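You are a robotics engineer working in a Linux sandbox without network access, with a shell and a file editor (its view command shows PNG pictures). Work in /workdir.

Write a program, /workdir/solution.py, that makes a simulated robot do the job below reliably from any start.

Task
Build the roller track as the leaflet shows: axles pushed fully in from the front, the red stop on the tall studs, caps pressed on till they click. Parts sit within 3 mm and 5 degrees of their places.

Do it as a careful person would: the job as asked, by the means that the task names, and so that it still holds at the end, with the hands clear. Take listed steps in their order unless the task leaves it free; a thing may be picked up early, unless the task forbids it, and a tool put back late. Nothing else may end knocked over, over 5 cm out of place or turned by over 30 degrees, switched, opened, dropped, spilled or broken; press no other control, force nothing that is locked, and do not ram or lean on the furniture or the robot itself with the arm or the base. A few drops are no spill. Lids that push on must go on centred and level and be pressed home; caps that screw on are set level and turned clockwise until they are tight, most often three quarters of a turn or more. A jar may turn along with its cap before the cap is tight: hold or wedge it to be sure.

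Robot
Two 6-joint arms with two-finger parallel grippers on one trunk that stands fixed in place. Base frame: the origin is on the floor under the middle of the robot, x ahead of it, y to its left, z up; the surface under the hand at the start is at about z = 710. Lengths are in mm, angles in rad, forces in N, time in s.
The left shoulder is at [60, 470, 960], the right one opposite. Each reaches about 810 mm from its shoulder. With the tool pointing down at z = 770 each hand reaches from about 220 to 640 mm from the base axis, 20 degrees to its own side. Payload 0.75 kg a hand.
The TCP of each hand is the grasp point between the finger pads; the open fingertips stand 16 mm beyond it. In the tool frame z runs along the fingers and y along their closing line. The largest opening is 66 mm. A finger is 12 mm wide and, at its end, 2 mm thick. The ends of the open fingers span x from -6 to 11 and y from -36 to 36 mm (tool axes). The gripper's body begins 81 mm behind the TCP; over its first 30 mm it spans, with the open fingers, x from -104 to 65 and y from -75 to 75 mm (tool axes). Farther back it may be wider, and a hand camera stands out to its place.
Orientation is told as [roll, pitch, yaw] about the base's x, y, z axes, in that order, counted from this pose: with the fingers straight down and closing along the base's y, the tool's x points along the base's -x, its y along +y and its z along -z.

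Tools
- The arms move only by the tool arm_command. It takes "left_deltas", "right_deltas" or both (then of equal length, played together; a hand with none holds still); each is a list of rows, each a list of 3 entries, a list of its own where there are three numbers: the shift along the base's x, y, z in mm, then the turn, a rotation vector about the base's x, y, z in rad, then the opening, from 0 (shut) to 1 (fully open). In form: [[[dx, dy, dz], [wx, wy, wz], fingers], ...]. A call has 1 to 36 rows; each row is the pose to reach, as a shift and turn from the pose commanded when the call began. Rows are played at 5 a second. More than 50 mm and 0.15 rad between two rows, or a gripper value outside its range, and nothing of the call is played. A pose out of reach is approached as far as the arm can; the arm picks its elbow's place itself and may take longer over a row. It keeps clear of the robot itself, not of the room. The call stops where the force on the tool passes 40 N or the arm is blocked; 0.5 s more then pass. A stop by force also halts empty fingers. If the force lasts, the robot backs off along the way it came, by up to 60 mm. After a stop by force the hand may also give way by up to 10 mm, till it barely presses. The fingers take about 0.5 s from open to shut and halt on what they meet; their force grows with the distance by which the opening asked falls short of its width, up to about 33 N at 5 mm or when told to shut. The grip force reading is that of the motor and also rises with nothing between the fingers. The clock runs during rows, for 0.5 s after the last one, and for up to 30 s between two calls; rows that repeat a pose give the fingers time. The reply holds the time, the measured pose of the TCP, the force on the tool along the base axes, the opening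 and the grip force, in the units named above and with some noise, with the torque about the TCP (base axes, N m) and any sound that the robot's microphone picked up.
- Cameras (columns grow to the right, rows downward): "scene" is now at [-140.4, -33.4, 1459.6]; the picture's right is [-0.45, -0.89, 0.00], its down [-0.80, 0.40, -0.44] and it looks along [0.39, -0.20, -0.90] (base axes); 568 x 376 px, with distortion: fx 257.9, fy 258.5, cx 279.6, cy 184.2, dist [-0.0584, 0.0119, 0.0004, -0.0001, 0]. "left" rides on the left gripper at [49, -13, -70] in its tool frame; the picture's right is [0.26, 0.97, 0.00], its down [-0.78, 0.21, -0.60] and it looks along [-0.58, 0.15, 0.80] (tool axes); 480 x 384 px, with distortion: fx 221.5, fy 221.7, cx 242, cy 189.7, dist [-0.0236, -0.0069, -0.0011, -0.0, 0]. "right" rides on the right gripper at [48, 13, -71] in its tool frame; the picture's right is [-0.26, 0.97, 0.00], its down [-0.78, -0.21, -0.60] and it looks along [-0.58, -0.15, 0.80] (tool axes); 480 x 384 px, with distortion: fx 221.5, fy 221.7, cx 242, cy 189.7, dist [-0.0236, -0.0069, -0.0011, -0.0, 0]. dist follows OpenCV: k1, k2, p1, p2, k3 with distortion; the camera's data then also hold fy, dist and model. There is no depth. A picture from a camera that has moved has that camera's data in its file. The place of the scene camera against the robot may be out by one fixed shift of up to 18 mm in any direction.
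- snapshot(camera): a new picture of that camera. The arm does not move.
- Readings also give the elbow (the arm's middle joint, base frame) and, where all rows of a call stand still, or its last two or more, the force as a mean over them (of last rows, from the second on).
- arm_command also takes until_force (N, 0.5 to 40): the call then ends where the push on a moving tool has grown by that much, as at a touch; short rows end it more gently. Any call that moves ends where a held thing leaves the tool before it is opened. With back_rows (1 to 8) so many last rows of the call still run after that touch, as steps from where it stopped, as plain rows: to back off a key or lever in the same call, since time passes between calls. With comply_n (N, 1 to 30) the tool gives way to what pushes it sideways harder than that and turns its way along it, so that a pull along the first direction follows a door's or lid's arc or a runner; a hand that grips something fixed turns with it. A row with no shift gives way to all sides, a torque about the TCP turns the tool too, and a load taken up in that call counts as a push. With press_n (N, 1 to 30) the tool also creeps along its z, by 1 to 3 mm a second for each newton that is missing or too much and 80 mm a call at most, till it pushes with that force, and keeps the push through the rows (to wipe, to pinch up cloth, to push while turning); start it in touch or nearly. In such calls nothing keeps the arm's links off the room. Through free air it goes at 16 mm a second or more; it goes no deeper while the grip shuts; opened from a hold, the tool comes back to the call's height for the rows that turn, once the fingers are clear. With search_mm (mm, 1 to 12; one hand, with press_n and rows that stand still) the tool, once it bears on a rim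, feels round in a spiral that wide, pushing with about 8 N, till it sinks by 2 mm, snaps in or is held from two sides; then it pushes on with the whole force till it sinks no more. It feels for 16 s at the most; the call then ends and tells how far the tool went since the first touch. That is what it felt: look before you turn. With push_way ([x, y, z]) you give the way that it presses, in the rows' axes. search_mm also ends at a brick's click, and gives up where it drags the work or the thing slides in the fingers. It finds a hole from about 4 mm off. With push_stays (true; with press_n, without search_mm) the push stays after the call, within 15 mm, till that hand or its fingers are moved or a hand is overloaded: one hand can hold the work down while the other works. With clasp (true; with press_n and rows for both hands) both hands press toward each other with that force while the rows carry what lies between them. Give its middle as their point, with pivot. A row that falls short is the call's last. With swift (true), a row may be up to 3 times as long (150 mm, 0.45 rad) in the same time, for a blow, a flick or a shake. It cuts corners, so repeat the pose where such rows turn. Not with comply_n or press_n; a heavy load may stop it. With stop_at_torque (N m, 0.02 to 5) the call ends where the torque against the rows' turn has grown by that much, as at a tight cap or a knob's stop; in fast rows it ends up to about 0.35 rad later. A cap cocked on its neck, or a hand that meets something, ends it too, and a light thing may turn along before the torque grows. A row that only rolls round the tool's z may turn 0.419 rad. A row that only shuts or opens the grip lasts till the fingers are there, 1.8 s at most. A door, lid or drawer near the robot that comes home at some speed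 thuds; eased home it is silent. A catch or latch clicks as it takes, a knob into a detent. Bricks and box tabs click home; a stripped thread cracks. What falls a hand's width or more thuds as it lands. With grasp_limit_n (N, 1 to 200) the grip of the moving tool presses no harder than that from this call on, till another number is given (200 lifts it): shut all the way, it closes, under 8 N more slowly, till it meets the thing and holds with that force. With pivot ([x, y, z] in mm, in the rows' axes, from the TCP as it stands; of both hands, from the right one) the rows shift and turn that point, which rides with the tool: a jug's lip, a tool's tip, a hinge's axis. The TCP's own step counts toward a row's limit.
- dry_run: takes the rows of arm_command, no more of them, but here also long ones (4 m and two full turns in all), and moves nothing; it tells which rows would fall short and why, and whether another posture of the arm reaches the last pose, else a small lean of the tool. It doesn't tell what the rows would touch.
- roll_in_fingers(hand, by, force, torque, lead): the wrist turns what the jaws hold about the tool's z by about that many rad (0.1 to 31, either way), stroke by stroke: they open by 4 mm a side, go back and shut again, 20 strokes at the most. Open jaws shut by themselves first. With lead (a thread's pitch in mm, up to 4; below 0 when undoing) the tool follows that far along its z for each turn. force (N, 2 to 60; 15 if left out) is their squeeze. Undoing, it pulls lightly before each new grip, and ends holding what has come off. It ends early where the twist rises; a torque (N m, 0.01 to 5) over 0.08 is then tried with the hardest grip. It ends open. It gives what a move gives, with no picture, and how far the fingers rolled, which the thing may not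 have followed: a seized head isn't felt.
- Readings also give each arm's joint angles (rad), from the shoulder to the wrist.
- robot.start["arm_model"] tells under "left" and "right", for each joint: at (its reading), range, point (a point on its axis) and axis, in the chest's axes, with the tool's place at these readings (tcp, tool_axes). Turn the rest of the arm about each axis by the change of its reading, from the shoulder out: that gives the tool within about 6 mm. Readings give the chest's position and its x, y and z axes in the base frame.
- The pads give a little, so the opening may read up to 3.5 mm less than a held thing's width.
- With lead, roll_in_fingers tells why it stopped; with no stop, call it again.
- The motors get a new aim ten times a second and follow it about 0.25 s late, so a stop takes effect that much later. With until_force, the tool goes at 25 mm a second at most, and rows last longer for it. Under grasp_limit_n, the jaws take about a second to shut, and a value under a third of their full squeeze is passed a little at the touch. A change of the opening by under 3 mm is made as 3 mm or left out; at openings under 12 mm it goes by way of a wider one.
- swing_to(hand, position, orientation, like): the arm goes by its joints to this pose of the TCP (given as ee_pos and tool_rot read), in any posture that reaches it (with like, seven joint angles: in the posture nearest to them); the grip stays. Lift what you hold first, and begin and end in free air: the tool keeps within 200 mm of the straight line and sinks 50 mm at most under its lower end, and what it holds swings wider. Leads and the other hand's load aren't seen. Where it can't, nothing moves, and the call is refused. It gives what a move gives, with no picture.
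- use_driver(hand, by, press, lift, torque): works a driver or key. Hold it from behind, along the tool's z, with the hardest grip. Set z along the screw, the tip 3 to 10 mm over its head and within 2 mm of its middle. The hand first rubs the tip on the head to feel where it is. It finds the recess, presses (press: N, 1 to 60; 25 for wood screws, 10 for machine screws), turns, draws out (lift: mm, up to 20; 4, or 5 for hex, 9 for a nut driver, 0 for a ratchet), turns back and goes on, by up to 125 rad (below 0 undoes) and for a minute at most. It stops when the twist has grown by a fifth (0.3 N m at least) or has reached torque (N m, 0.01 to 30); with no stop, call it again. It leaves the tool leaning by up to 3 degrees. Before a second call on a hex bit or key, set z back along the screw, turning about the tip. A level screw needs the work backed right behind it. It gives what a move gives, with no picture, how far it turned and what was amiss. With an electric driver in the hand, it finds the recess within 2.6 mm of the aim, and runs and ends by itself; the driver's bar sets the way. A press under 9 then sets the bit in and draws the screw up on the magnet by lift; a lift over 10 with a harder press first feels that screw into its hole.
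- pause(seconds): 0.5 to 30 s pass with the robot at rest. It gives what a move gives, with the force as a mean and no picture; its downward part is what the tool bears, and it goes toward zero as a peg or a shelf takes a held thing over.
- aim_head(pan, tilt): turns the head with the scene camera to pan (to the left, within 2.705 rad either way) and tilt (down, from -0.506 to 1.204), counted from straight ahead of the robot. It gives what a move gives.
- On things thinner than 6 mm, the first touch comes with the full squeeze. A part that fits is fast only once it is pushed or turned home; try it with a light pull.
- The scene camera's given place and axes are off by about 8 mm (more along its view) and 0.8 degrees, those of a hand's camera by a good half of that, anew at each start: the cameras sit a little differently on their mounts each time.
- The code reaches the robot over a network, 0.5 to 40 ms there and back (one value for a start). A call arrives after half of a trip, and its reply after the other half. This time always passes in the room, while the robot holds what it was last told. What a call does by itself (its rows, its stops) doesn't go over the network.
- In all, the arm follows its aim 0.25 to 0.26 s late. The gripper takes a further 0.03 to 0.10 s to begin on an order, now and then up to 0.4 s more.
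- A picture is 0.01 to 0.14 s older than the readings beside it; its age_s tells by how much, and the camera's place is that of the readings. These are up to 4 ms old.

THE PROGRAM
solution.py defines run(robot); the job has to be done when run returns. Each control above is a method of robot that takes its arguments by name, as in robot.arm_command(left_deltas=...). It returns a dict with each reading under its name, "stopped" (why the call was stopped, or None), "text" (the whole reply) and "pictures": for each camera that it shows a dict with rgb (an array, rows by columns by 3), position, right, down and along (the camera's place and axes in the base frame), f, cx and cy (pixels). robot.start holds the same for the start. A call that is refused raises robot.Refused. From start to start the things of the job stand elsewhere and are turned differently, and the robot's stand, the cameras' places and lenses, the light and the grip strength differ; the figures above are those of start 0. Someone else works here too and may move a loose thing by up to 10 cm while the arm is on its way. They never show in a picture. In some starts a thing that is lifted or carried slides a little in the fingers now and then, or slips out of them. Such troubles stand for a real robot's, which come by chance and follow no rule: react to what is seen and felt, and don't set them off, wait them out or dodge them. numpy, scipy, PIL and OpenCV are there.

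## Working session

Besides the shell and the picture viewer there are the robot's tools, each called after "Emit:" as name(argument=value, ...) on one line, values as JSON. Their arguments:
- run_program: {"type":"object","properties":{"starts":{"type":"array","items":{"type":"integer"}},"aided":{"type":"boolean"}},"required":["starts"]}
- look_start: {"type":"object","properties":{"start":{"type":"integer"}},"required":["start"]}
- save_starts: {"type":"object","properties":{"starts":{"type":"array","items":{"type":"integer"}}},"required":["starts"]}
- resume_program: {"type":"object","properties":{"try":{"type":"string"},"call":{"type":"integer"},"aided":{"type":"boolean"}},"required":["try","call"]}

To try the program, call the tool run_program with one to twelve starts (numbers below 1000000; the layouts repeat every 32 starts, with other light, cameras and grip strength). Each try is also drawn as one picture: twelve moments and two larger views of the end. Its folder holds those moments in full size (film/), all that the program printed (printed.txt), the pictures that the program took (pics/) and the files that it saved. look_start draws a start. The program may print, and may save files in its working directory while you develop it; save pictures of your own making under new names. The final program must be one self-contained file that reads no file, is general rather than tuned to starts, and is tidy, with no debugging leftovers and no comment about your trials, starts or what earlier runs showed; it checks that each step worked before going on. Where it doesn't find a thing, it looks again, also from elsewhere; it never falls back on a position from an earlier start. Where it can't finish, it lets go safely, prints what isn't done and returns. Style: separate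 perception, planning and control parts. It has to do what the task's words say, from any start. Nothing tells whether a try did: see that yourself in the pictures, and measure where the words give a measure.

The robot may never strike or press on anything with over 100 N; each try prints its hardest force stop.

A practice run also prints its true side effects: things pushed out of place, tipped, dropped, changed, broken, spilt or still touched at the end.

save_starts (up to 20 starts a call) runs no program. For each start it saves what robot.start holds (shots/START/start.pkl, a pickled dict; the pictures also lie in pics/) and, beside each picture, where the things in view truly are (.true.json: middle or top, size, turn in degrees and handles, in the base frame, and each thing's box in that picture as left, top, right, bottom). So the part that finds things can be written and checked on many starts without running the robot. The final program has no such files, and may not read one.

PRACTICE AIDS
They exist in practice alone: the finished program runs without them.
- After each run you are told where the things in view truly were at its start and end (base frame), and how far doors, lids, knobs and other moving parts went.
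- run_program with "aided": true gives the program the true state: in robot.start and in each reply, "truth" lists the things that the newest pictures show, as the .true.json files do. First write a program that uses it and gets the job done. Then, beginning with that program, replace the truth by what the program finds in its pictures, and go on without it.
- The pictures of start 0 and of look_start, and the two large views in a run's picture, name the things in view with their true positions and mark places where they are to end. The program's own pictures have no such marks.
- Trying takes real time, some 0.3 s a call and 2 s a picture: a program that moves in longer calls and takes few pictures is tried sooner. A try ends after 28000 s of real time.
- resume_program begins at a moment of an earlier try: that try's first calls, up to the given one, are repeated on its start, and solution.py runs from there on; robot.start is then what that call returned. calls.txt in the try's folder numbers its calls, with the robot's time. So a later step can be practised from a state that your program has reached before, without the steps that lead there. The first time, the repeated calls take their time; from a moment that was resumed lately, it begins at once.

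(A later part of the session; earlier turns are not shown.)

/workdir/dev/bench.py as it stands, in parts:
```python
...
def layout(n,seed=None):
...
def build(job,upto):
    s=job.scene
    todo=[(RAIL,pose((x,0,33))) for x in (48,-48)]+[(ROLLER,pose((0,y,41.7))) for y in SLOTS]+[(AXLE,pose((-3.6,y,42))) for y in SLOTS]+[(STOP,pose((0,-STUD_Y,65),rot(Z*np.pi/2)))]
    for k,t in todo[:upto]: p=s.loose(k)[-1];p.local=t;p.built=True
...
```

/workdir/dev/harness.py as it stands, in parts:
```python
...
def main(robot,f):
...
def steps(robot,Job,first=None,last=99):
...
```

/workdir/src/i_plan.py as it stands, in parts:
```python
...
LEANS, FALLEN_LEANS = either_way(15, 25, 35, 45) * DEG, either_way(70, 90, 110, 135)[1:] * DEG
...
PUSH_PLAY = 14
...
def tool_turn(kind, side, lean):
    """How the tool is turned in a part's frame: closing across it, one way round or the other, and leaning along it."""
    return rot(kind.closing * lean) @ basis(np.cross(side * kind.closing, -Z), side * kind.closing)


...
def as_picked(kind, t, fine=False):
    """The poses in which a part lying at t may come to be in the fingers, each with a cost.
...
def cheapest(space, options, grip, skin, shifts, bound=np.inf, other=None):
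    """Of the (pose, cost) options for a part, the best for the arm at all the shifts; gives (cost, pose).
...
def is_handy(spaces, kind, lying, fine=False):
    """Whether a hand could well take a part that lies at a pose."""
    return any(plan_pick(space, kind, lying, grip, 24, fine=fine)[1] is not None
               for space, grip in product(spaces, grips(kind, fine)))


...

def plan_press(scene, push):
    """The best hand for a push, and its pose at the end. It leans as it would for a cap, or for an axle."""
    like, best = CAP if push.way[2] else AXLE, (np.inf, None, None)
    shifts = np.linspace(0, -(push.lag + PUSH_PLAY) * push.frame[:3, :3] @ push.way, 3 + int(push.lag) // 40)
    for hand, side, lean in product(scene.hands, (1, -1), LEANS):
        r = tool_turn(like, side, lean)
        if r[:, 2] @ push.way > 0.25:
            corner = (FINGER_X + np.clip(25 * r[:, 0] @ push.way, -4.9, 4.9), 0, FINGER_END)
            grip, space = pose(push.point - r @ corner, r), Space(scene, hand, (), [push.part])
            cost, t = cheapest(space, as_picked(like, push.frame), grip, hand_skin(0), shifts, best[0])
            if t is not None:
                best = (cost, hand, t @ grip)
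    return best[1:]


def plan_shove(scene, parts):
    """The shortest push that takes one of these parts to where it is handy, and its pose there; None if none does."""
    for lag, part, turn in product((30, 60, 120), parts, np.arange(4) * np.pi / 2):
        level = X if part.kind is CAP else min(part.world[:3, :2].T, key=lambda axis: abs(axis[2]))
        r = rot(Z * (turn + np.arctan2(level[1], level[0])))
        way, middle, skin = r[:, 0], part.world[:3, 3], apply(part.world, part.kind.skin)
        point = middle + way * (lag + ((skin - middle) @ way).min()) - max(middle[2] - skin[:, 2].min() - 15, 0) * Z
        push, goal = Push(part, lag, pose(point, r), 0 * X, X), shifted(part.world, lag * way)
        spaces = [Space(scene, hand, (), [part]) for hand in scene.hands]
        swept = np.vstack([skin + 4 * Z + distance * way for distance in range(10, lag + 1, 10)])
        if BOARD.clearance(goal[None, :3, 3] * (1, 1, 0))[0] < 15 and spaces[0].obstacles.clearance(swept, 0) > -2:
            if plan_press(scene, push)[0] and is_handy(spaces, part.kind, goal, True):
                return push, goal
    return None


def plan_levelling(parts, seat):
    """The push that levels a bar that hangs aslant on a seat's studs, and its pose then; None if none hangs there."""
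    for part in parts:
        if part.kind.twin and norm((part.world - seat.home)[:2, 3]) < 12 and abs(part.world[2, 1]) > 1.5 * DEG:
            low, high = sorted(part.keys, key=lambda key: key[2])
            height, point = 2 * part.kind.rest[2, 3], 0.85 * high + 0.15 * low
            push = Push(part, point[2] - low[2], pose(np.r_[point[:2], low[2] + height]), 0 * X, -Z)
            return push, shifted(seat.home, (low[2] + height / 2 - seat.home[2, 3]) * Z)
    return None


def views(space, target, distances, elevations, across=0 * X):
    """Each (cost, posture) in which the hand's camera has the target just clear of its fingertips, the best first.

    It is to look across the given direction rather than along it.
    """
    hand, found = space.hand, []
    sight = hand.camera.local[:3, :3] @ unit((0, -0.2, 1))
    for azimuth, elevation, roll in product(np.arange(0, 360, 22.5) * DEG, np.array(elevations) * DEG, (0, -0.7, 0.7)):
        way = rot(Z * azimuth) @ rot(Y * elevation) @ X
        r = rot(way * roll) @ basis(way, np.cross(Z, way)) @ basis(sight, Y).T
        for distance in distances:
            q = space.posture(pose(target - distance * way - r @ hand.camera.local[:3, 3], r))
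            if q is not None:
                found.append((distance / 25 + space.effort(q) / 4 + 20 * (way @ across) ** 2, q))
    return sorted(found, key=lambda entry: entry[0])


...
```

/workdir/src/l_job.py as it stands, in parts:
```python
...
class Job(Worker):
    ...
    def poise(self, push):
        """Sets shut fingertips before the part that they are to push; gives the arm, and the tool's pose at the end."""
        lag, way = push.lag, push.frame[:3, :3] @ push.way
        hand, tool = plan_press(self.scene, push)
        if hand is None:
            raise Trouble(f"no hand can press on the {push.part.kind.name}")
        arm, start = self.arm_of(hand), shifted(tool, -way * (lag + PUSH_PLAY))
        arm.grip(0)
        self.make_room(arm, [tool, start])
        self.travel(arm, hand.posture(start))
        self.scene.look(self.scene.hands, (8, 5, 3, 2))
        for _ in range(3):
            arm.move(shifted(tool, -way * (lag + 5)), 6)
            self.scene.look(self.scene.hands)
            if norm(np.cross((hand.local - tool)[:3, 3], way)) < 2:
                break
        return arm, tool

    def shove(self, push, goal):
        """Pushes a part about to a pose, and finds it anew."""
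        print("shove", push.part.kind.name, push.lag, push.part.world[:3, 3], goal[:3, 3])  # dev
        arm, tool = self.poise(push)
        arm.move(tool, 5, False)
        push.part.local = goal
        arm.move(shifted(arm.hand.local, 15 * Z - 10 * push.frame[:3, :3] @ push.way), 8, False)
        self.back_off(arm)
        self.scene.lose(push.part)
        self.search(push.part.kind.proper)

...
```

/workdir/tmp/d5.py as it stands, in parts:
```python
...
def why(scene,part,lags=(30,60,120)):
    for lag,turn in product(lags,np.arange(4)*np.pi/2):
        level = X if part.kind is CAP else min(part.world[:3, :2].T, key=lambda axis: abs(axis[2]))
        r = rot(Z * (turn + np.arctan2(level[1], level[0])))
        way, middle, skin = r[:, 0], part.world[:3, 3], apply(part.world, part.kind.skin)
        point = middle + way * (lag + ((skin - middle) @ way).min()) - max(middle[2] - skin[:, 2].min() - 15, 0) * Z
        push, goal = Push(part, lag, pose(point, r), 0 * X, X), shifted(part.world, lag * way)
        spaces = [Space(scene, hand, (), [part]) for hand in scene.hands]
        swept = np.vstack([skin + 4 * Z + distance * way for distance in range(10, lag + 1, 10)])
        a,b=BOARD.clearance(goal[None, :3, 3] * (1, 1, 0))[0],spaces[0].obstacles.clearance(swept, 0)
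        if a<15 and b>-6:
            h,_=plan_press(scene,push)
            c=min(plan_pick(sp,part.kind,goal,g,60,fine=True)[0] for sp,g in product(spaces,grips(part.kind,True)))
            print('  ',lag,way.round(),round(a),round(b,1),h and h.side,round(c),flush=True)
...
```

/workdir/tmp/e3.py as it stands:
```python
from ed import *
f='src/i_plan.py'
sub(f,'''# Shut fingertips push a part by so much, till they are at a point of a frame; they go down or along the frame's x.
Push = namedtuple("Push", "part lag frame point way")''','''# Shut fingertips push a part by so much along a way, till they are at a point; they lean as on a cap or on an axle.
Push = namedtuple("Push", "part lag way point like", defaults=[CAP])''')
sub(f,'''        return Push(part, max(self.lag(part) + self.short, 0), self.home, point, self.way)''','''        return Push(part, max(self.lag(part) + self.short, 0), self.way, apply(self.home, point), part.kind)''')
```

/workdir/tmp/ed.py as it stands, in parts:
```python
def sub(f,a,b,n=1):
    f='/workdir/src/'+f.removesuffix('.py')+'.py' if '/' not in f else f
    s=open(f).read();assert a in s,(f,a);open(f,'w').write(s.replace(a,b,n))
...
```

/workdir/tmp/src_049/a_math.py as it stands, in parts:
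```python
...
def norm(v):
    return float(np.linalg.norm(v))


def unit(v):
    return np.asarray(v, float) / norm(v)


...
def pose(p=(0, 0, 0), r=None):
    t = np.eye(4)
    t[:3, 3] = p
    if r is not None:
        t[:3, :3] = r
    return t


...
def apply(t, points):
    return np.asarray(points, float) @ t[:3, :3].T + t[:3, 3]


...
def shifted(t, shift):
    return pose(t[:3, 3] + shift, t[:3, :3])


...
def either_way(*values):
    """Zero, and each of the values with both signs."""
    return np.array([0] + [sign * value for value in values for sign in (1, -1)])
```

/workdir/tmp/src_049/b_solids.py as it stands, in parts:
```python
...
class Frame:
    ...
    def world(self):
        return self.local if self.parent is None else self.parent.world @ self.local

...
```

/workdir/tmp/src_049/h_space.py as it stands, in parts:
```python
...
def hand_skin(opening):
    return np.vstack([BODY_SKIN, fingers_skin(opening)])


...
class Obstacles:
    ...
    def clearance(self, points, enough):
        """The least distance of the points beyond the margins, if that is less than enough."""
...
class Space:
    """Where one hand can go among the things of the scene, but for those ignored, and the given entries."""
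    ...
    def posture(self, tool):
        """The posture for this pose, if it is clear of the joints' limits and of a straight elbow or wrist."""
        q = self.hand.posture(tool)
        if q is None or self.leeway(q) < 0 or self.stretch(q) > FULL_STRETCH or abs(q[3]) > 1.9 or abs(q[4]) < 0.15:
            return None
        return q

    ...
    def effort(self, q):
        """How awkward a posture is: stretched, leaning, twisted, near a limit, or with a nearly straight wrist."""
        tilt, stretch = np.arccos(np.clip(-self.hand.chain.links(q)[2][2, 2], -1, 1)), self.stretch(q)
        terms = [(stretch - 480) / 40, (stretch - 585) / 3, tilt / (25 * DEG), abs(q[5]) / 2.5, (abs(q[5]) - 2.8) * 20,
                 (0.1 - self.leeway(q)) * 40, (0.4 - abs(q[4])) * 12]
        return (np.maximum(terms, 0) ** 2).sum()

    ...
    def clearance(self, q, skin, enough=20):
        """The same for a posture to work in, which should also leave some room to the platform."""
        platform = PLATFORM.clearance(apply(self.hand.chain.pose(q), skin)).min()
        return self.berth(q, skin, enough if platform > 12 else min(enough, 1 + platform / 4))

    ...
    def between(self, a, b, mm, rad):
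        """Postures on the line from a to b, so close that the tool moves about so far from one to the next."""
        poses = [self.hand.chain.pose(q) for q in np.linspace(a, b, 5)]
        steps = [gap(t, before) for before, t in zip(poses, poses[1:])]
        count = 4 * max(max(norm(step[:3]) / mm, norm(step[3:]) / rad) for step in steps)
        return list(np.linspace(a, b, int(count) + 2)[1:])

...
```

```bash
cd /workdir && cat src/k_robot.py src/j_arm.py
```

```text
from j_arm import *


class Worker:
    """Both arms and the cameras together: going places, looking, taking hold and letting go."""

    def __init__(self, robot):
        self.robot, self.scene = robot, Scene(robot)
        self.arms = [Arm(robot, self.scene, hand) for hand in self.scene.hands]

    def arm_of(self, hand):
        return self.arms[self.scene.hands.index(hand)]

    def other(self, arm):
        return self.arms[1 - self.arms.index(arm)]

    def skin(self, arm):
        part = self.scene.load(arm.hand)
        held = [] if part is None else [apply(part.local, part.kind.skin)]
        return np.vstack([hand_skin(arm.hand.opening)] + held)

    def space(self, arm):
        return Space(self.scene, arm.hand, arm_entries(self.other(arm).hand))

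    def rest_posture(self, arm):
        return arm.hand.chain.solve(pose((330, 340 if arm is self.arms[0] else -420, 1010), np.diag([-1.0, 1, -1])))

    def try_travel(self, arm, goal):
        """Goes to a posture by a clear way, if there is one."""
        space, skin = self.space(arm), self.skin(arm)
        corners = space.clearance(goal, skin, 1) > 0 and (space.route(goal, skin, 15) or space.route(goal, skin, 5))
        if not corners:
            return False
        postures = []
        for a, b in zip([arm.hand.q] + corners, corners):
            if np.abs(a - b).max() > 1e-6:
                line = space.between(a, b, 25, 0.085)
                share = np.arange(1, len(line) + 1) / len(line)
                postures += [a + (b - a) * s for s in share * share * (3 - 2 * share)]
        if postures:
            arm.follow(postures)
        if not arm.synced:
            arm.swing(arm.aim)
        return True

    def travel(self, arm, goal):
        """Goes to a posture, sending the other arm to its rest if that is in the way."""
        if goal is not None and not self.try_travel(arm, goal):
            self.try_travel(self.other(arm), self.rest_posture(self.other(arm)))
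            goal = goal if self.try_travel(arm, goal) else None
        if goal is None:
            raise Trouble("no clear way was found")

    def make_room(self, arm, tools):
        """Sends the other arm to its rest if it is in the way of this one at any of these poses."""
        other, skins = self.other(arm), [apply(tool, self.skin(arm)) for tool in tools]
        skins += [forearm_skin(arm.hand, q) for q in map(arm.hand.posture, tools) if q is not None]
        if Obstacles(arm_entries(other.hand)).clearance(np.vstack(skins), 5) < 5:
            self.try_travel(other, self.rest_posture(other))

    def open_hand(self, arm, opening=WIDEST):
        if arm.opening != opening:
            arm.grip(opening)

    def back_off(self, arm):
        """Draws an empty hand back from whatever it is close to, and opens it."""
        hand = arm.hand
        if self.scene.load(hand) is None:
            if hand.opening > arm.opening + 3:
                arm.grip(hand.opening + RELEASE_PLAY)
            for _ in range(3):
                if self.space(arm).clearance(hand.q, hand_skin(WIDEST), 8) < 8:
                    back = -18 * hand.local[:3, 2]
                    tools = [shifted(hand.local, way) for way in (back + 6 * Z, back * Z + 6 * Z, back - 8 * X)]
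                    arm.move(next((tool for tool in tools if hand.posture(tool) is not None), hand.local), 10, False)
            self.open_hand(arm)

    def survey(self):
        """Finds the kit and its parts, and how each arm and camera really stands."""
        scene = self.scene
        shots = [[Picture(hand.lens, hand.camera)] for hand in scene.hands]
        for arm, pictures in zip(self.arms, shots):
            arm.swing(self.rest_posture(arm))
            pictures.append(scene.shoot(arm.hand))
        for pan in (None, -0.4, 0, -0.8, 0.4):
            if pan is not None:
                self.robot.aim_head(pan=pan, tilt=1.0)
            if scene.overview():
                break
        else:
            raise Trouble("the kit was not found")
        for arm, pictures, side in zip(self.arms, shots, (1, -1)):
            hand, known = arm.hand, False
            for target, distance in (((-50, 90), 330), ((-40, 230), 260), ((-60, 60), 250)):
                space, skin = self.space(arm), self.skin(arm)
                options = views(space, np.array([target[0], target[1] * side, 0]), (distance, distance + 60), (50, 65))
                if not any(space.clearance(q, skin, 50) >= 50 and self.try_travel(arm, q) for _, q in options):
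                    continue
                if known:
                    scene.review(hand)
                else:
                    scene.pictures = [scene.shoot(hand)]
                    pictures += scene.pictures
                    if known := scene.mount_camera(hand, pictures) and scene.register(hand, pictures[-1], 0.65):
                        scene.audit()
                if known:
                    scene.take_stock((ROLLER, RAIL, STOP, CAP), scene.pictures)
                    scene.check_saddles(scene.pictures)
            if not known:
                raise Trouble(f"the {hand.side} camera did not find the kit")
            self.travel(arm, self.rest_posture(arm))
        for kind in KINDS:
            self.search(kind)

    def view(self, target, distances, across=0 * X):
        """Looks at a place from above, with whichever empty hand does that best; tells whether one could."""
        options = [(cost, arm, q) for arm in self.arms if self.scene.load(arm.hand) is None
                   for cost, q in views(self.space(arm), np.asarray(target, float), distances, (50, 70), across)]
        for _, arm, q in sorted(options, key=lambda option: option[0])[:60]:
            if Space(self.scene, arm.hand).clearance(q, hand_skin(WIDEST), 45) >= 45:
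                self.open_hand(arm)
                self.make_room(arm, [arm.hand.place(q)])
                if self.try_travel(arm, q):
                    self.scene.review(arm.hand)
                    return True
        return False

    def search(self, kind):
        """Looks over the board from one place after another, till no part of this kind is missing."""
        scene = self.scene
        last = scene.last_seen.get(kind.name, np.eye(4))[:3, 3] * (1, 1, 0)
        places = sorted(product((-150, 40), (-280, -100, 100, 280), (0,)), key=lambda place: norm(place - last))
        for place, distance in [(last, 290)] + [(place, 240) for place in places]:
            if scene.missing(kind) and self.view(place, (distance, distance + 50, distance + 100)):
                pictures = scene.album()
                if kind.name in scene.last_seen and (guess := scene.seek(kind, pictures)):
                    for across in guess.world[:3, :2].T:
                        pictures += scene.album() if self.view(guess.world[:3, 3], (200, 250, 300), across) else []
                scene.take_stock((kind,), pictures)

    def verify(self, part):
        """Takes a close look at a part, and forgets it if it isn't to be found there."""
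        part.cov, part.built = part.cov + spread(2, 2), False
        if self.view(part.world[:3, 3], (170, 210, 260, 320)) and part in self.scene.parts and self.scene.missed(part):
            if not self.scene.relocate(part, spread(6, 8)):
                self.scene.lose(part)

    def follow_up(self, part, planned):
        """Makes sure that a part to be taken is still about where it was when that was planned."""
        print("target", part.kind.name, "%d/%.2f" % self.scene.fit.support([part]), gap(part.world, planned)[:3])  # dev
        doubt = part.sliding(6) if part.parent else spread((8, 8, 1), (1, 1, 8))
        if not self.scene.seen(part) and not self.scene.relocate(part, doubt):
            if part.parent is None:
                self.scene.lose(part)
            raise Trouble(f"the {part.kind.name} is no longer where it was")
        if np.abs(part.keys - apply(planned, part.kind.keys)).max() > (18 if part.parent else 9):
            raise Trouble(f"the {part.kind.name} has moved")

    def close_in(self, arm, part, grip, width):
        """Brings the open hand by sight from before a part to a pose in its frame, and shuts it on this width."""
        hands, planned = [arm.hand] + [part.parent] * bool(part.parent), part.world
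        self.scene.look(hands, (8, 5, 3, 2))
        if part.kind is CAP and part.stray:
            self.scene.tumble(part)
        self.follow_up(part, planned)
        arm.move(part.world @ grip @ pose(-28 * Z))
        self.scene.look(hands)
        self.follow_up(part, planned)
        self.open_hand(arm, width + REACH_PLAY)
        for back, speed in ((6, 10), (0, 6)):
            arm.move(part.world @ grip @ pose(-back * Z), speed)
            self.scene.look(hands)
            print("close", "%d/%.2f" % self.scene.fit.support([part]), gap(arm.hand.local, part.world @ grip)[:3])  # dev
            if norm(gap(arm.hand.local, part.world @ grip)[:3]) > back + 8:
                raise Trouble(f"the hand is kept from the {part.kind.name}")
        arm.grip(0)
        if abs(arm.hand.opening - width + 1) > 4:
            arm.grip(width + REACH_PLAY)
            arm.move(arm.hand.local @ pose(-30 * Z), 10, False)
            if part.parent is None:
                self.scene.lose(part)
            raise Trouble(f"the fingers missed the {part.kind.name}")

    def lift(self, arm, way_out):
        """Shifts the hand, and brings it back if what it holds does not give; tells whether that came free."""
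        start = arm.hand.local
        arm.move(shifted(start, way_out), 10, False)
        free = (arm.hand.local - start)[:3, 3] @ unit(way_out) > norm(way_out) - 9
        if not free:
            arm.move(start, 10, False)
        return free

    def pick(self, part, transfer, way_out):
        """Takes a part up by a shift; a bar that is cocked on a stud is rolled upright first. Gives the arm."""
        arm, relative = self.arm_of(transfer.hand), inv(part.world) @ transfer.picked
        tool = transfer.picked @ transfer.grip
        self.open_hand(arm, reach_opening(Space(self.scene, arm.hand, (), [part]), tool, part.kind.width))
        self.make_room(arm, [tool, tool @ pose(-30 * Z)])
        self.travel(arm, arm.hand.posture(tool @ pose(-55 * Z)))
        part.cov = part.cov + spread((1.5, 1.5, 0.2), (0.2, 0.2, 1))
        self.close_in(arm, part, relative @ transfer.grip, part.kind.width)
        part.attach(arm.hand, part.world @ relative)
        if not self.lift(arm, way_out):
            if part.kind.twin:
                arm.move(part.unrolled() @ inv(part.local), 6, False)
            if not self.lift(arm, way_out):
                self.release(arm)
                raise Trouble(f"the {part.kind.name} is held fast")
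        if part.stray:
            part.gauge(arm.hand.opening)
        self.look_at_load(arm, [arm.hand], (8, 5, 3, 2), 1.5)
        return arm

    def hand_over(self, giver, seat):
        """Passes a toppled bar to the other hand, which then holds it a quarter turn nearer to upright."""
        part, taker = self.scene.load(giver.hand), self.other(giver)
        kind, grip = part.kind, inv(part.local)
        plan = plan_hand_over(self.scene, part, giver.hand, grip, takings(self.scene, part, taker.hand, seat))
        if plan is None:
            return None
        print("hand over", giver.hand.side, round(plan.cost, 1), plan.air[:3, 3], plan.air[:3, 1] * 100, grip[:3, 3], plan.grip[:3, 3])  # dev
        self.make_room(giver, [plan.air @ grip])
        self.travel(giver, giver.hand.posture(plan.air @ grip))
        self.look_at_load(giver, [giver.hand], (8, 5, 3, 2), 1.5)
        self.open_hand(taker)
        tool = part.world @ plan.turn @ plan.grip
        if (q := taker.hand.posture(tool @ pose(-STAND_OFF * Z))) is None or not self.try_travel(taker, q):
            raise Trouble(f"no clear way to the {kind.name} was found")
        taker.move(tool @ pose(-55 * Z))
        self.close_in(taker, part, plan.turn @ plan.grip, kind.righted.width)
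        part.become(kind.righted, part.local @ plan.turn)
        part.attach(taker.hand, part.world)
        giver.grip(kind.width + RELEASE_PLAY)
        giver.move(giver.hand.local @ pose(-30 * Z), 10)
        giver.opening = WIDEST
        giver.move(giver.hand.local @ pose((30 - STAND_OFF) * Z))
        self.look_at_load(taker, self.scene.hands, (8, 5, 3, 2), 1.5)
        return taker

    def look_at_load(self, arm, hands, windows=(5, 3, 2), sliding=0.5):
        """Looks, and seeks the held part anew if it isn't where the fingers had it."""
        part = self.scene.load(arm.hand)
        self.scene.look(hands, windows, sliding)
        if self.scene.missed(part) and not part.firm:
            self.scene.relocate(part, part.sliding(6))

    def watch(self, arm, goal, elevations=ANY_HEIGHT):
        """Brings the other hand's camera to where it sees the held part best on its way to the goal."""
        part, watcher, hand = self.scene.load(arm.hand), self.other(arm), arm.hand
        entries, now = arm_entries(hand), hand.q
        hand.set(arm.line(goal @ inv(part.local), [1])[0], hand.opening)
        entries += arm_entries(hand)
        hand.set(now, hand.opening)
        self.open_hand(watcher)
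        options = plan_view(self.scene, Space(self.scene, watcher.hand, entries), part, [hand], elevations)
        return any(self.try_travel(watcher, q) for q in options)

    def examine(self, arm, t):
        """Shows the held part, near a pose, to the other hand's camera from two ways, to learn how it is held."""
        part = self.scene.load(arm.hand)
        q = plan_showing(Space(self.scene, arm.hand), self.other(arm).hand, part, t)
        if q is not None:
            self.make_room(arm, [arm.hand.place(q)])
            self.travel(arm, q)
        part.square()
        part.cov = part.sliding(2) + part.about_pads(spread(0.4, 0.4))
        for elevations in (FROM_THE_SIDE, FROM_ABOVE):
            if self.watch(arm, part.world, elevations):
                self.look_at_load(arm, self.scene.hands, (8, 5, 3, 2), 0.2)
                print("examined", "%d/%.2f" % self.scene.fit.support([part], self.scene.pictures[1 - self.arms.index(arm)]), self.other(arm).hand.camera.world[:3, 3] - part.keys[0], apply(part.local, part.kind.keys[0]))  # dev
        part.firm = self.scene.seen(part)

    def let_down(self, arm):
        """Lowers the held part onto whatever lies under it, and lets go."""
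        space, skin, tool = self.space(arm), self.skin(arm), arm.hand.local
        while (q := space.posture(shifted(tool, -3 * Z))) is not None and space.clearance(q, skin, 2) > 0:
            tool = shifted(tool, -3 * Z)
        arm.move(tool, 8, False)
        self.release(arm)

    def release(self, arm, fall=0, bore=None):
        """Lets go of the held part, which may then slide down by so much, or only along the x of a bore's pose."""
        part, doubt = self.scene.load(arm.hand), spread((4, 4, 4 + fall / 2), 5)
        part.detach()
        arm.grip(part.kind.width + RELEASE_PLAY)
        part.local = shifted(part.local, -fall * Z)
        if bore is not None:
            part.local = bore @ pose(apply(inv(bore), part.local[:3, 3]) * X)
            part.cov, doubt = spread((2, 0.4, 0.4), 0.2), spread((6, 0.6, 0.6), 0.3)
        arm.move(arm.hand.local @ pose(-30 * Z), 10)
        self.open_hand(arm)
        self.scene.look(self.scene.hands)
        if self.scene.missed(part) or fall > 4:
            self.scene.relocate(part, doubt)
from i_plan import *


class Arm:
    """Drives one hand. Its joints rest short of their aims, by their sag and friction; the aims make up for that."""

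    STIFFNESS = np.array([500, 265, 370, 100, 170, 100])

    def __init__(self, robot, scene, hand):
        self.robot, self.scene, self.hand = robot, scene, hand
        self.aim, self.opening, self.synced = hand.q.copy(), WIDEST, False
        self.way, self.bias = np.ones(6), np.zeros((2, 6))
        self.reply, self.clicks = robot.start, 0

    @property
    def force(self):
        """The force with which the tool presses, in the kit's axes."""
        return -self.hand.stand[:3, :3] @ self.reply[self.hand.side + "_contact_force"]

    def lead(self, q, way):
        """How far the aims lie from the joints when these have just moved the given ways (1 or -1)."""
        loads = self.hand.chain.loads(q)
        sag = loads * [0, 3.5, 1.8, 8, 8, 0] + [0, 0.5, 0, 0, 0, 0]
        friction = np.array([2.3, 4 + 2.2 * abs(loads[1]), 5, 3.5, 3.5, 3.5])
        return (way * friction - sag) / 1000 + np.where(way > 0, *self.bias)

    def take(self, reply, aim):
        """Notes the reply to a command that was to end at this aim."""
        self.reply, self.aim = reply, aim
        heard = [line for line in reply["text"].splitlines() if line.startswith("heard")]
        self.clicks += any("snap" in line or "click" in line for line in heard)
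        stop = reply["stopped"] or "out of reach" in reply["text"] and "it fell short"
        if stop:
            self.aim, self.synced = np.array(reply[self.hand.side + "_joint angles"])[JOINTS], False
            self.scene.jolt(2)
        self.scene.read(reply)
        if stop:
            raise Stopped(f"the {self.hand.side} arm was stopped: {stop}")

    def swing(self, q):
        """Sets the aim outright, in free air."""
        tool = self.hand.chain.pose(q)
        angles = Rotation.from_matrix(tool[:3, :3] * (-1, 1, -1)).as_euler("xyz")
        self.synced = True
        self.take(self.robot.swing_to(hand=self.hand.side, position=tool[:3, 3].tolist(), orientation=angles.tolist(),
                                      like=np.insert(q, 2, 0).tolist()), q)

    def play(self, aims):
        """Sends the joints' aims, one for each row unless they lie far apart."""
        fine, aims = [], list(np.clip(aims, *(self.hand.chain.limits + (0.004, -0.004)).T))
        for before, aim in zip([self.aim] + aims, aims):
            step = gap(self.hand.chain.pose(aim), self.hand.chain.pose(before))
            fine += list(np.linspace(before, aim, int(max(norm(step[:3]) / 44, norm(step[3:]) / 0.135)) + 2)[1:])
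        for at in range(0, len(fine), 36):
            start, chunk = self.hand.chain.pose(self.aim), fine[at:at + 36]
            steps = [gap(self.hand.chain.pose(aim), start).tolist() for aim in chunk]
            rows = [[step[:3], step[3:], self.opening / WIDEST] for step in steps]
            self.take(self.robot.arm_command(**{self.hand.side + "_deltas": rows}), chunk[-1])

    def follow(self, postures, free=True):
        """Moves through postures, one for each row. In free air, how far they are missed is learnt."""
        aims, before = [], self.hand.q
        for q in postures:
            moving = np.abs(q - before) > 0.0012
            self.way, before = np.where(moving, np.sign(q - before), self.way), np.where(moving, q, before)
            aims.append(q + self.lead(q, self.way))
        self.play(aims)
        if free and self.synced:
            miss = np.clip(postures[-1] - self.hand.q, -0.01, 0.01)
            self.bias += miss * np.where([self.way > 0, self.way < 0], 0.25, 0.12)

    def line(self, tool, shares):
        """The postures at these shares of the straight way to a pose."""
        step = gap(tool, self.hand.local)
        postures = [self.hand.posture(nudged(self.hand.local, step * share)) for share in shares]
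        if any(q is None for q in postures) or np.abs(np.diff([self.hand.q] + postures, axis=0)).max() > 1:
            raise Trouble("a place is out of reach")
        return np.array(postures)

    def move(self, tool, speed=20, free=True):
        """Moves the tool straight to a pose, by so many mm a row at the most."""
        step = gap(tool, self.hand.local)
        count = int(max(norm(step[:3]) / speed, norm(step[3:]) / (0.005 * speed))) + 1
        self.follow(self.line(tool, np.arange(1, count + 1) / count), free)

    def sway(self, way, mouth):
        """Two joint steps that move the points at a mouth by 1 mm across the way. They spare the sticky shoulder."""
        hand, across = self.hand, np.linalg.svd([way])[2][1:].T
        jacobian = np.kron(np.eye(2), hand.stand[:3, :3]) @ hand.chain.jacobian(hand.q)
        rows = [(np.eye(3) - 0.7 * np.outer(way, way)) @ (jacobian[:3] + np.cross(jacobian[3:].T, lever).T)
                for lever in np.array(mouth.points + mouth.pivots) - hand.local[:3, 3]]
        wanted = np.vstack([across] * len(mouth.points) + [0 * across] * (len(mouth.pivots) + 2))
        return np.linalg.lstsq(np.vstack(rows + [np.diag([25, 3000, 25, 15, 15, 15])]), wanted, rcond=None)[0].T

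    def feel(self, tool, way, mouth, radius):
        """Moves the tool slowly to a pose, circling on the way, so that what it holds slips off the rim of a mouth."""
        rows = np.arange(1, 37)
        angles, radii = rows * np.pi / 3, radius * np.interp(rows, (6, 12, 30, 33), (0, 1, 1, 0))
        circles = (radii * [np.cos(angles), np.sin(angles)]).T @ self.sway(way, mouth)
        shares = np.interp(rows, (0, 3, 8, 30, 36), (0, 0.25, 0.42, 0.65, 1))
        self.follow(self.line(tool, shares) + circles, False)

    def grip(self, opening):
        """Opens or shuts the fingers; if a stop halts them on their way, they are sent on once more."""
        self.opening = float(np.clip(opening, 0, WIDEST))
        try:
            self.play([self.aim])
        except Stopped:
            self.follow([self.hand.q], False)

    def push(self, tool, force):
        """Aims at a pose and beyond it, so far that the tool would press there with this force."""
        q = self.line(tool, [1])[0]
        give = self.hand.chain.jacobian(q)[:3].T @ (force @ self.hand.stand[:3, :3]) / 1000 / self.STIFFNESS
        self.way = np.where(give > 0, 1.0, -1.0)
        self.play(list(np.linspace(self.aim, q + give + self.lead(q, np.clip(give / 0.004, -1, 1)), 4)[1:]))

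    def bear(self, tool, way, limit):
        """Presses ever harder along the way, and not across it, till a click, the limit, or the pose is well passed."""
        tool = shifted(self.hand.local, way * ((tool - self.hand.local)[:3, 3] @ way))
        asked, clicks = np.zeros(3), self.clicks
        for count in range(16):
            felt = self.force @ way
            beyond = (self.hand.local - tool)[:3, 3] @ way
            print("   bear", asked, self.force, round(beyond, 1), self.clicks - clicks)  # dev
            if self.clicks > clicks or beyond > 4 or count and felt >= limit:
                break
            asked += way * np.clip(limit - felt, 2, 6) - (0.4 if count else 0) * (self.force - felt * way)
            self.push(tool, asked)
```

```bash
cd /workdir && export PYTHONPATH=$PYTHONPATH:tmp:dev && cat >> tmp/e3.py <<'EOF'
between(f,'def plan_press(','def views(','''def plan_press(scene, push):
    """The best hand for a push, and its pose at the end."""
    best, tipward = (np.inf, None, None), X if push.like is AXLE else -Z
    shifts = np.linspace(0, -(push.lag + PUSH_PLAY) * push.way, 3 + int(push.lag) // 40)
    for hand, side, lean in product(scene.hands, (1, -1), LEANS):
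        r = tool_turn(push.like, side, lean)
        if r[:, 2] @ tipward > 0.25:
            corner = (FINGER_X + np.clip(25 * r[:, 0] @ tipward, -4.9, 4.9), 0, FINGER_END)
            grip, space = pose(-r @ corner, r), Space(scene, hand, (), [push.part])
            cost, t = cheapest(space, as_picked(push.like, pose(push.point)), grip, hand_skin(0), shifts, best[0])
            if t is not None:
                best = (cost, hand, t @ grip)
    return best[1:]


def plan_shove(scene, parts):
    """The shortest push that takes one of these parts to where it is handy, and its pose there; None if none does."""
    for lag, part, turn in product((30, 60, 120), parts, np.arange(4) * np.pi / 2):
        level = X if part.kind is CAP else min(part.world[:3, :2].T, key=lambda axis: abs(axis[2]))
        way, middle = rot(Z * turn) @ unit(level * (1, 1, 0)), part.world[:3, 3]
        skin = apply(part.world, part.kind.skin)
        point = middle + way * (lag + ((skin - middle) @ way).min()) - max(middle[2] - skin[:, 2].min() - 15, 0) * Z
        push, goal = Push(part, lag, way, point), shifted(part.world, lag * way)
        spaces = [Space(scene, hand, (), [part]) for hand in scene.hands]
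        swept = np.vstack([skin + 4 * Z + distance * way for distance in range(10, lag + 1, 10)])
        if BOARD.clearance(goal[None, :3, 3] * (1, 1, 0))[0] < 15 and spaces[0].obstacles.clearance(swept, 0) > -2:
            if plan_press(scene, push)[0] and is_handy(spaces, part.kind, goal, True):
                return push, goal
    return None


def plan_levelling(parts, seat):
    """The push that levels a bar that hangs aslant on a seat's studs, and its pose then; None if none hangs there."""
    for part in parts:
        if part.kind.twin and norm((part.world - seat.home)[:2, 3]) < 12 and abs(part.world[2, 1]) > 1.5 * DEG:
            low, high = sorted(part.keys, key=lambda key: key[2])
            height, point = 2 * part.kind.rest[2, 3], 0.85 * high + 0.15 * low
            push = Push(part, point[2] - low[2], -Z, np.r_[point[:2], low[2] + height])
            return push, shifted(seat.home, (low[2] + height / 2 - seat.home[2, 3]) * Z)
    return None


''')
f='src/l_job.py'
sub(f,'''        lag, way = push.lag, push.frame[:3, :3] @ push.way
        hand, tool''','''        lag, way = push.lag, push.way
        hand, tool''')
sub(f,'15 * Z - 10 * push.frame[:3, :3] @ push.way','15 * Z - 10 * push.way')
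EOF
python3 tmp/e3.py && sed -i 's/Push(part, lag, pose(point, r), 0 \* X, X)/Push(part, lag, way, point)/' tmp/d5.py && time python3 tmp/d5.py; cat tmp/d4.py | head -30
```

```text
386
   30 [1. 0. 0.] 0 0 right 2
   30 [0. 1. 0.] 0 -4.2 right 58
   30 [-1.  0.  0.] 0 0 right 60
   30 [-0. -1.  0.] 0 0 right 60
   60 [1. 0. 0.] 0 0 right 2
   60 [-0. -1.  0.] 0 -2.6 right 60
   120 [1. 0. 0.] 0 -3.7 right 60
   120 [-0. -1.  0.] 0 -2.6 right 60
394
   30 [0. 1. 0.] 7 0 right 60
   30 [-1.  0.  0.] 0 -2.3 None 60
   30 [-0. -1.  0.] 7 0 None 60
   60 [0. 1. 0.] 7 0 right 60
   60 [-1.  0.  0.] 0 -2.3 None 60
   60 [-0. -1.  0.] 7 0 None 60
   120 [0. 1. 0.] 7 0 right 60
   120 [-1.  0.  0.] 0 -2.3 None 60
   120 [-0. -1.  0.] 7 0 None 18
(122, 205)
   30 [0. 1. 0.] 3 0 None 23
   30 [-1.  0.  0.] 0 0 None 18
   30 [-0. -1.  0.] 3 0 None 60
   60 [0. 1. 0.] 3 0 None 10
   60 [-1.  0.  0.] 0 0 None 8
   60 [-0. -1.  0.] 3 0 None 60
   120 [0. 1. 0.] 3 0 None 6
   120 [-1.  0.  0.] 0 0 None 6
   120 [-0. -1.  0.] 3 0 None 11
(105, 180)
   30 [0. 1. 0.] 0 0 None 25
   30 [-1.  0.  0.] 0 0 None 22
   30 [-0. -1.  0.] 0 0 None 60
   60 [0. 1. 0.] 0 0 None 10
   60 [-1.  0.  0.] 0 0 None 8
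   60 [-0. -1.  0.] 0 0 None 60
   120 [0. 1. 0.] 0 0 None 5
   120 [-1.  0.  0.] 0 0 None 5
   120 [-0. -1.  0.] 0 0 None 7
from bench import *
def go(s,kind,tag):
    t=time.time();plan=plan_shove(s,s.loose(kind))
    if plan:
        h,tool=plan_press(s,plan[0]);print(tag,plan[0].lag,plan[0].frame[:3,3],plan[1][:3,3],h.side,tool[:3,2]*100,round(time.time()-t),flush=True)
    else: print(tag,'none',round(time.time()-t),flush=True)
s,_=state('051_start386',looks('051_start386')[-1]);s.parts.append(Part(FLAT_RAIL,pose((-166.1,5.1,6.7)),spread(1,1)));go(s,RAIL,386)
for roll in (30,15,0,-15,-30):
    s,_=state('051_start394',looks('051_start394')[-1]);s.parts.append(Part(STOP,pose((126,-76.6,8.2),rot(Y*roll*DEG)),spread(1,1)));go(s,STOP,(394,roll))
for xy in ((122,205),(112,205),(105,180),(110,240)):
    job,c=layout(3,1);s=job.scene;build(job,15);s.parts=[p for p in s.parts if p.kind is not CAP]+[Part(CAP,pose(xy+(8.5,)),spread(1,1))]
    print('rescue',bool(plan_rescue(s,s.loose(CAP))));go(s,CAP,xy)
real	1m57.399s
user	1m56.154s
sys	0m0.137s
```

```bash
cd /workdir && export PYTHONPATH=$PYTHONPATH:tmp:dev && cat > tmp/d6.py <<'EOF'
from bench import *
job,c=layout(3,1);s=job.scene;build(job,15);s.parts=[p for p in s.parts if p.kind is not CAP]
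for point in ((122,182,8.5),(122,196,8.5),(122,226,8.5),(105,157,8.5),(105,171,8.5),(128,180,8.5),(140,205,8.5),(128,205,14)):
  for hand in s.hands:
    sp=Space(s,hand);res=[]
    for side,lean in product((1,-1),either_way(15,25,35,45,52,58,64)*DEG):
        r=tool_turn(CAP,side,lean)
        corner=(FINGER_X+np.clip(25*r[:,0]@-Z,-4.9,4.9),0,FINGER_END);grip=pose(-r@corner,r)
        for t,_ in as_picked(CAP,pose(point)):
            q=sp.posture(t@grip)
            if q is not None: res.append((round(sp.clearance(q,hand_skin(0),8),1),round(sp.effort(q),1),round(lean/DEG),side))
    print(point,hand.side,len(res),sorted(res,key=lambda r:r[1]+(4-min(r[0],4))**2/2+25*max(1-r[0],0))[:3])
EOF
time python3 tmp/d6.py 2>&1 | sed 's/np.float64//g'
```

```text
(122, 182, 8.5) left 0 []
(122, 182, 8.5) right 14 [((-3.2), (21.6), -45, 1), ((-3.2), (21.6), 45, -1), ((-3.2), (31.0), 45, 1)]
(122, 196, 8.5) left 0 []
(122, 196, 8.5) right 2 [((-11.8), (27.9), -52, 1), ((-11.8), (27.9), 52, -1)]
(122, 226, 8.5) left 2 [((8.0), (26.6), -52, 1), ((8.0), (26.6), 52, -1)]
(122, 226, 8.5) right 0 []
(105, 157, 8.5) left 0 []
(105, 157, 8.5) right 40 [((-2.4), (17.0), -35, 1), ((-2.4), (17.0), 35, -1), ((-3.0), (19.5), 35, 1)]
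(105, 171, 8.5) left 0 []
(105, 171, 8.5) right 32 [((-2.4), (10.2), -58, 1), ((-2.4), (10.2), 58, -1), ((-4.1), (9.9), -52, 1)]
(128, 180, 8.5) left 0 []
(128, 180, 8.5) right 12 [((-5.5), (33.5), 45, 1), ((-5.5), (33.5), -45, -1), ((-7.3), (23.4), -52, 1)]
(140, 205, 8.5) left 0 []
(140, 205, 8.5) right 0 []
(128, 205, 14) left 0 []
(128, 205, 14) right 0 []
real	0m1.790s
user	0m1.677s
sys	0m0.076s
```

```bash
cd /workdir && cat dev/drops.py dev/harness.py; for s in 401 389 403 386 394 384; do echo == $s; grep -n "checkpoint\|DROP\|drop" runs/051_start$s/log.txt | tail -4 | cut -c1-160; done
```

```text
import sys;sys.path[:0]=['/workdir/src','/workdir/dev']
from harness import *
from l_job import *
class Drops(Job):
    """Lets go of parts on the way, to practise finding them again."""
    KINDS=('rail','roller','axle','stop','cap')
    def __init__(s,robot):
        Job.__init__(s,robot);s.rng=np.random.default_rng(int(abs(robot.start['left_ee_pos'][0])*1000))
        s.due={k.name:int(s.rng.integers(k.count)) for k in KINDS if k.name in s.KINDS};s.armed=False
    def pick(s,part,*a):
        arm=Job.pick(s,part,*a);n=part.kind.name
        s.armed=s.due.get(n)==0;s.due[n]=s.due.get(n,-1)-1
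        return arm
    def try_travel(s,arm,goal):
        part=s.scene.load(arm.hand)
        if not(part and s.armed): return Job.try_travel(s,arm,goal)
        def follow(postures,free=True):
            s.armed=False;k=int(s.rng.integers(1,min(len(postures),30)+1));Arm.follow(arm,postures[:k],False)
            say('DROPPED',part.kind.name,k,len(postures),part.world[:3,3]);arm.grip(part.kind.width+8);arm.grip(0)
            Arm.follow(arm,postures[k:] or postures[-1:])
        arm.follow=follow
        try: return Job.try_travel(s,arm,goal)
        finally: del arm.follow
"""Dev wrapper: logs every call, overlays of every fit, checkpoints."""
import os;os.environ['OPENBLAS_NUM_THREADS']='1'
import sys,pickle,time,os,io,traceback,builtins,json
sys.path[:0]=['/workdir/src','/workdir/dev']
import numpy as np,cv2
import g_scene,d_vision,viz,j_arm
from g_scene import *
np.set_printoptions(precision=1,suppress=True,linewidth=220)
LOG=open('log.txt','w',buffering=1);CALLS=[];STATE=dict(n=0,t=0,truth=None,draw=True,job=None);CPU0=time.process_time()
def say(*a): builtins._print('%4d %6.1f'%(STATE['n'],STATE['t']),*a,file=LOG)
if not hasattr(builtins,'_print'): builtins._print=builtins.print
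for m in list(sys.modules.values()):
    if getattr(m,'__file__',None) and '/workdir/src' in m.__file__: m.print=say
def kind_id(k):
    import c_model
    return next(n for n,v in vars(c_model).items() if v is k)
class Spy:
    def __init__(s,robot): s.robot=robot;s.start=robot.start;s.Refused=robot.Refused;STATE['t']=robot.start.get('time',0)
    def __getattr__(s,name):
        f=getattr(s.robot,name)
        def call(**k):
            r=f(**k);STATE['n']+=1
            if 'time' in r: STATE['t']=r['time']
            if 'truth' in r: STATE['truth']=r['truth']
            if name=='snapshot': STATE['shots']=STATE.get('shots',0)+1
            if name!='snapshot':
                CALLS.append((STATE['n'],name,k,{a:b for a,b in r.items() if a not in('pictures','truth')}))
                if r.get('stopped'): say('STOPPED',name,r['stopped'])
            for l in r.get('text','').split('\n'):
                if l and not l.startswith(('time','left_','right_','left joints','right joints','chest','head pan')) and (name!='snapshot' or 'heard' in l): say('TEXT',name,l[:200])
            return r
        return call
def show(scene,tag=''):
    if not STATE['draw'] or scene.fit is None: return
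    os.makedirs('fit',exist_ok=True)
    ims=[viz.draw(e,1.5,text='%d %s'%(STATE['n'],tag)) for e in scene.fit.edges]
    if ims: viz.montage(ims,len(ims),'fit/%04d.jpg'%STATE['n'])
def wrap(cls,name,after):
    f=getattr(cls,name)
    def g(s,*a,**k):
        t=time.process_time();r=f(s,*a,**k);after(s,r,time.process_time()-t,*a,**k);return r
    setattr(cls,name,g)
def d6(v): return np.r_[v[:3],v[3:]/DEG]
def after_look(s,r,dt,hands,*a,**k):
    show(s,'look');f=s.fit
    out=['%s %s'%(h.side[0],d6(h.freedom()[1]@f.total[f.slices[f.estimates.index(h)]])) for h in hands if h in f.estimates]
    out+=['%s %s %d/%.2f'%(p.kind.name,d6(f.total[f.slices[f.estimates.index(p)]]),*f.support([p])) for p in s.parts if p.parent and p in f.estimates]
    say('look %.2fs'%dt,'kit %d/%.2f'%f.support([s.kit]+s.parts),*out)
def versus(s):
    T=STATE['truth'];T=T['things'] if isinstance(T,dict) else T
    if not T: return
    for t in T:
        if 'rail' in t['name'] and abs(t['centre'][2]-755)<2:
            R=STATE.setdefault('rails',{});R[round(t['centre'][0]/30)]=t['centre']
    R=list(STATE.get('rails',{}).values())
    for p in s.parts:
        if p.parent and R:
            front=min(R);mine=min(s.built(RAIL),key=lambda r:r.world[0,3]).world[:3,3];o=np.array(front)-mine
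            c=[t for t in T if p.kind.name in t['name']]
            if c:
                t=min(c,key=lambda t:norm(np.array(t['centre'])-o-p.world[:3,3]));ax=p.world[:3,0]
                say('TRUTH true-est',np.array(t['centre'])-o-p.world[:3,3],'yaw',t['yaw'],'tilt',t['tilt'],'z',np.array(t['foot_top_z'])-o[2],'est yaw %.1f pitch %.1f z %.1f'%(np.degrees(np.arctan2(ax[1],ax[0])),np.degrees(np.arcsin(ax[2])),p.world[2,3]))
wrap(Scene,'look',after_look)
wrap(Scene,'look',lambda s,*a,**k:versus(s))
LOOKS=open('looks.pkl','wb') if not os.environ.get('OFFLINE') else None
def _pre(f):
    def g(s,hands,windows=(5,3,2),sliding=0.5):
        if LOOKS:
            f32=lambda a:np.asarray(a,np.float32)
            pickle.dump(dict(n=STATE['n']+len(hands),shot=STATE.get('shots',0),sides=[h.side for h in hands],windows=windows,sliding=sliding,
              parts=[(kind_id(p.kind).lower(),p.local,p.cov,p.parent and p.parent.side,p.built) for p in s.parts],
              hands=[(h.errors,h.cov,h.q,h.opening,h.base,h.camera.local,h.gain) for h in s.hands]),LOOKS);LOOKS.flush()
        return f(s,hands,windows,sliding)
    return g
Scene.look=_pre(Scene.look)
wrap(Scene,'register',lambda s,r,dt,h,*a:(show(s,'register'),say('register',h.side,r,d6(h.freedom()[1]@h.errors),'%.1fs'%dt)))
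wrap(Scene,'overview',lambda s,r,dt:(show(s,'overview'),say('overview',r,inv(s.hands[0].base)[:3,3],len(s.parts),'%.1fs'%dt)))
wrap(Scene,'mount_camera',lambda s,r,dt,h,p:say('mount',h.side,r,h.camera.local[:3,3],'%.1fs'%dt))
MOVES=[]
wrap(Scene,'relocate',lambda s,r,dt,*a:None)
def after_follow(s,r,dt,postures,*a,**k):
    h=s.hand;MOVES.append((STATE['n'],h.side,postures[-1],h.q,s.aim,s.way,s.bias.copy(),h.chain.loads(h.q)))
    say('  move',h.side[0],len(postures),'miss',d6(gap(h.local,h.place(postures[-1]))),'q',(h.q-postures[-1])*1e3,'F',s.reply[h.side+'_contact_force'],'w',h.opening)
wrap(j_arm.Arm,'follow',after_follow)
class Pick(pickle.Pickler):
    def persistent_id(s,o):
        import c_model
        if isinstance(o,Spy): return 'robot'
        if isinstance(o,c_model.Kind): return 'kind:'+kind_id(o)
        if isinstance(o,(d_vision.Fit,d_vision.Picture,Solid)): return 'none'
def save(job,tag):
    os.makedirs('ck',exist_ok=True);Pick(open('ck/%04d.pkl'%STATE['n'],'wb')).dump((job,STATE['n']));say('== checkpoint',tag,'cpu %.0f'%(time.process_time()-CPU0))
def load(path,robot):
    import c_model
    class Un(pickle.Unpickler):
        def persistent_load(s,i): return robot if i=='robot' else None if i=='none' else getattr(c_model,i[5:])
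    job,STATE['n']=Un(open(path,'rb')).load();job.scene.pictures=[]
    if not hasattr(job.scene,'last_seen'): job.scene.last_seen={}
    if not hasattr(job,'clicks_before'): job.clicks_before={}
    for a in job.arms:
        if not hasattr(a,'clicks'): a.clicks=0
    for p in job.scene.parts: p.solids=p.kind.solids;p.firm=getattr(p,'firm',False)
    job.scene.kit.solids,job.scene.room.solids=kit_solids(),room_solids()
    for h in job.scene.hands:
        h.solids=hand_solids()+[camera_solid()]
        for f,s in zip(h.fingers,(-1,1)): f.solids=finger_solids(s)
    return job
def main(robot,f):
    for m in list(sys.modules.values()):
        if getattr(m,'__file__',None) and '/workdir/src' in m.__file__: m.print=say
    pickle.dump({k:v for k,v in robot.start.items() if k!='truth'},open('start.pkl','wb'))
    try: f(Spy(robot))
    except Exception: say(traceback.format_exc());builtins._print(traceback.format_exc().splitlines()[-1][:200])
    else: builtins._print(' '*1500)

try:
    import ctypes,glob
        lib=ctypes.CDLL(f)
        for n in('openblas_set_num_threads','openblas_set_num_threads64_','scipy_openblas_set_num_threads','scipy_openblas_set_num_threads64_'):
            if hasattr(lib,n): getattr(lib,n)(1)
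except Exception as e: say('threads',e)
def find_checkpoint(robot):
    t=robot.start['time']
    for d in sorted(glob.glob('/workdir/runs/*/ck/index.txt'),reverse=True):
        for l in open(d):
            n,tt,k,q=l.split()
            if abs(float(tt)-t)<60 and q==str(robot.start.get('right_joint angles')).replace(' ','')+str(robot.start.get('left_joint angles')).replace(' ',''): return os.path.dirname(d)+'/%04d.pkl'%int(n),int(k)
def steps(robot,Job,first=None,last=99):
    k0=0
    if robot.start.get('time',1)>0: path,k0=find_checkpoint(robot);w=load(path,robot);say('resumed',path)
    else: w=Job(robot)
    todo=[(kind,step,a,c) for _,kind,step,turns in w.stages() for c,a in enumerate(turns)]
    for k,(kind,step,a,c) in enumerate(todo):
        if k0<=k<=last and (first is None or k==0 or k in first):
            say('=== step',k,step.__name__,np.array(a))
            if reason:=w.persist(step,*a):
                say('FAILED',k,reason);builtins._print('FAILED',k,reason[:80])
                if k==0 or kind and len(w.scene.built(kind))<=c: break
            r=robot.pause(seconds=0.5);w.scene.read(r);save(w,'%s; resume call %d'%(step.__name__,STATE['n']))
            open('ck/index.txt','a').write('%d %f %d %s\n'%(STATE['n'],r['time'],k+1,(str(r['right_joint angles'])+str(r['left_joint angles'])).replace(' ','')))
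    say('=== retire',w.persist(w.retire))
    return w
Part.stray=False
== 401
69:  20   36.8 == checkpoint survey; resume call 20 cpu 14
71:  21   37.9 == checkpoint bring_forward; resume call 21 cpu 14
126:  70   88.6 == checkpoint rail; resume call 70 cpu 20
146:  84  106.9 DROPPED rail 9 9 [-48.2  -1.2 121.7]
== 389
315: 231  315.9 == checkpoint roller; resume call 231 cpu 78
403: 314  433.8 == checkpoint roller; resume call 314 cpu 119
511: 416  568.5 == checkpoint roller; resume call 416 cpu 163
553: 455  631.7 == checkpoint roller; resume call 455 cpu 182
== 403
72:  20   40.2 == checkpoint survey; resume call 20 cpu 13
74:  21   41.3 == checkpoint bring_forward; resume call 21 cpu 13
93:  35   56.3 DROPPED rail 7 17 [-143.5   75.8  109.6]
== 386
83:  30   56.2 == checkpoint survey; resume call 30 cpu 17
85:  31   57.2 == checkpoint bring_forward; resume call 31 cpu 17
140:  80  105.2 == checkpoint rail; resume call 80 cpu 23
160:  94  123.0 DROPPED rail 2 9 [-137.4    5.5   61.1]
== 394
1052: 851 1054.3 == checkpoint axle; resume call 851 cpu 185
1148: 939 1157.5 == checkpoint axle; resume call 939 cpu 200
1230:1014 1260.4 == checkpoint axle; resume call 1014 cpu 213
1294:1034 1328.8 DROPPED stop 11 26 [ 78.7 -38.8  82. ]
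== 384
83:  26   51.3 == checkpoint survey; resume call 26 cpu 19
85:  27   52.4 == checkpoint bring_forward; resume call 27 cpu 19
149:  85  103.5 == checkpoint rail; resume call 85 cpu 26
169:  99  121.9 DROPPED rail 9 9 [-48.4   0.4 120.8]
```

```bash
cd /workdir && cat > solution.py <<'EOF'
import sys;sys.path[:0]=['/workdir/src','/workdir/dev']
from drops import *
def run(robot): main(robot, lambda r: steps(r, Drops, last=3 if robot.start['time']<200 else 9))
EOF
```

```text
(no output)
```

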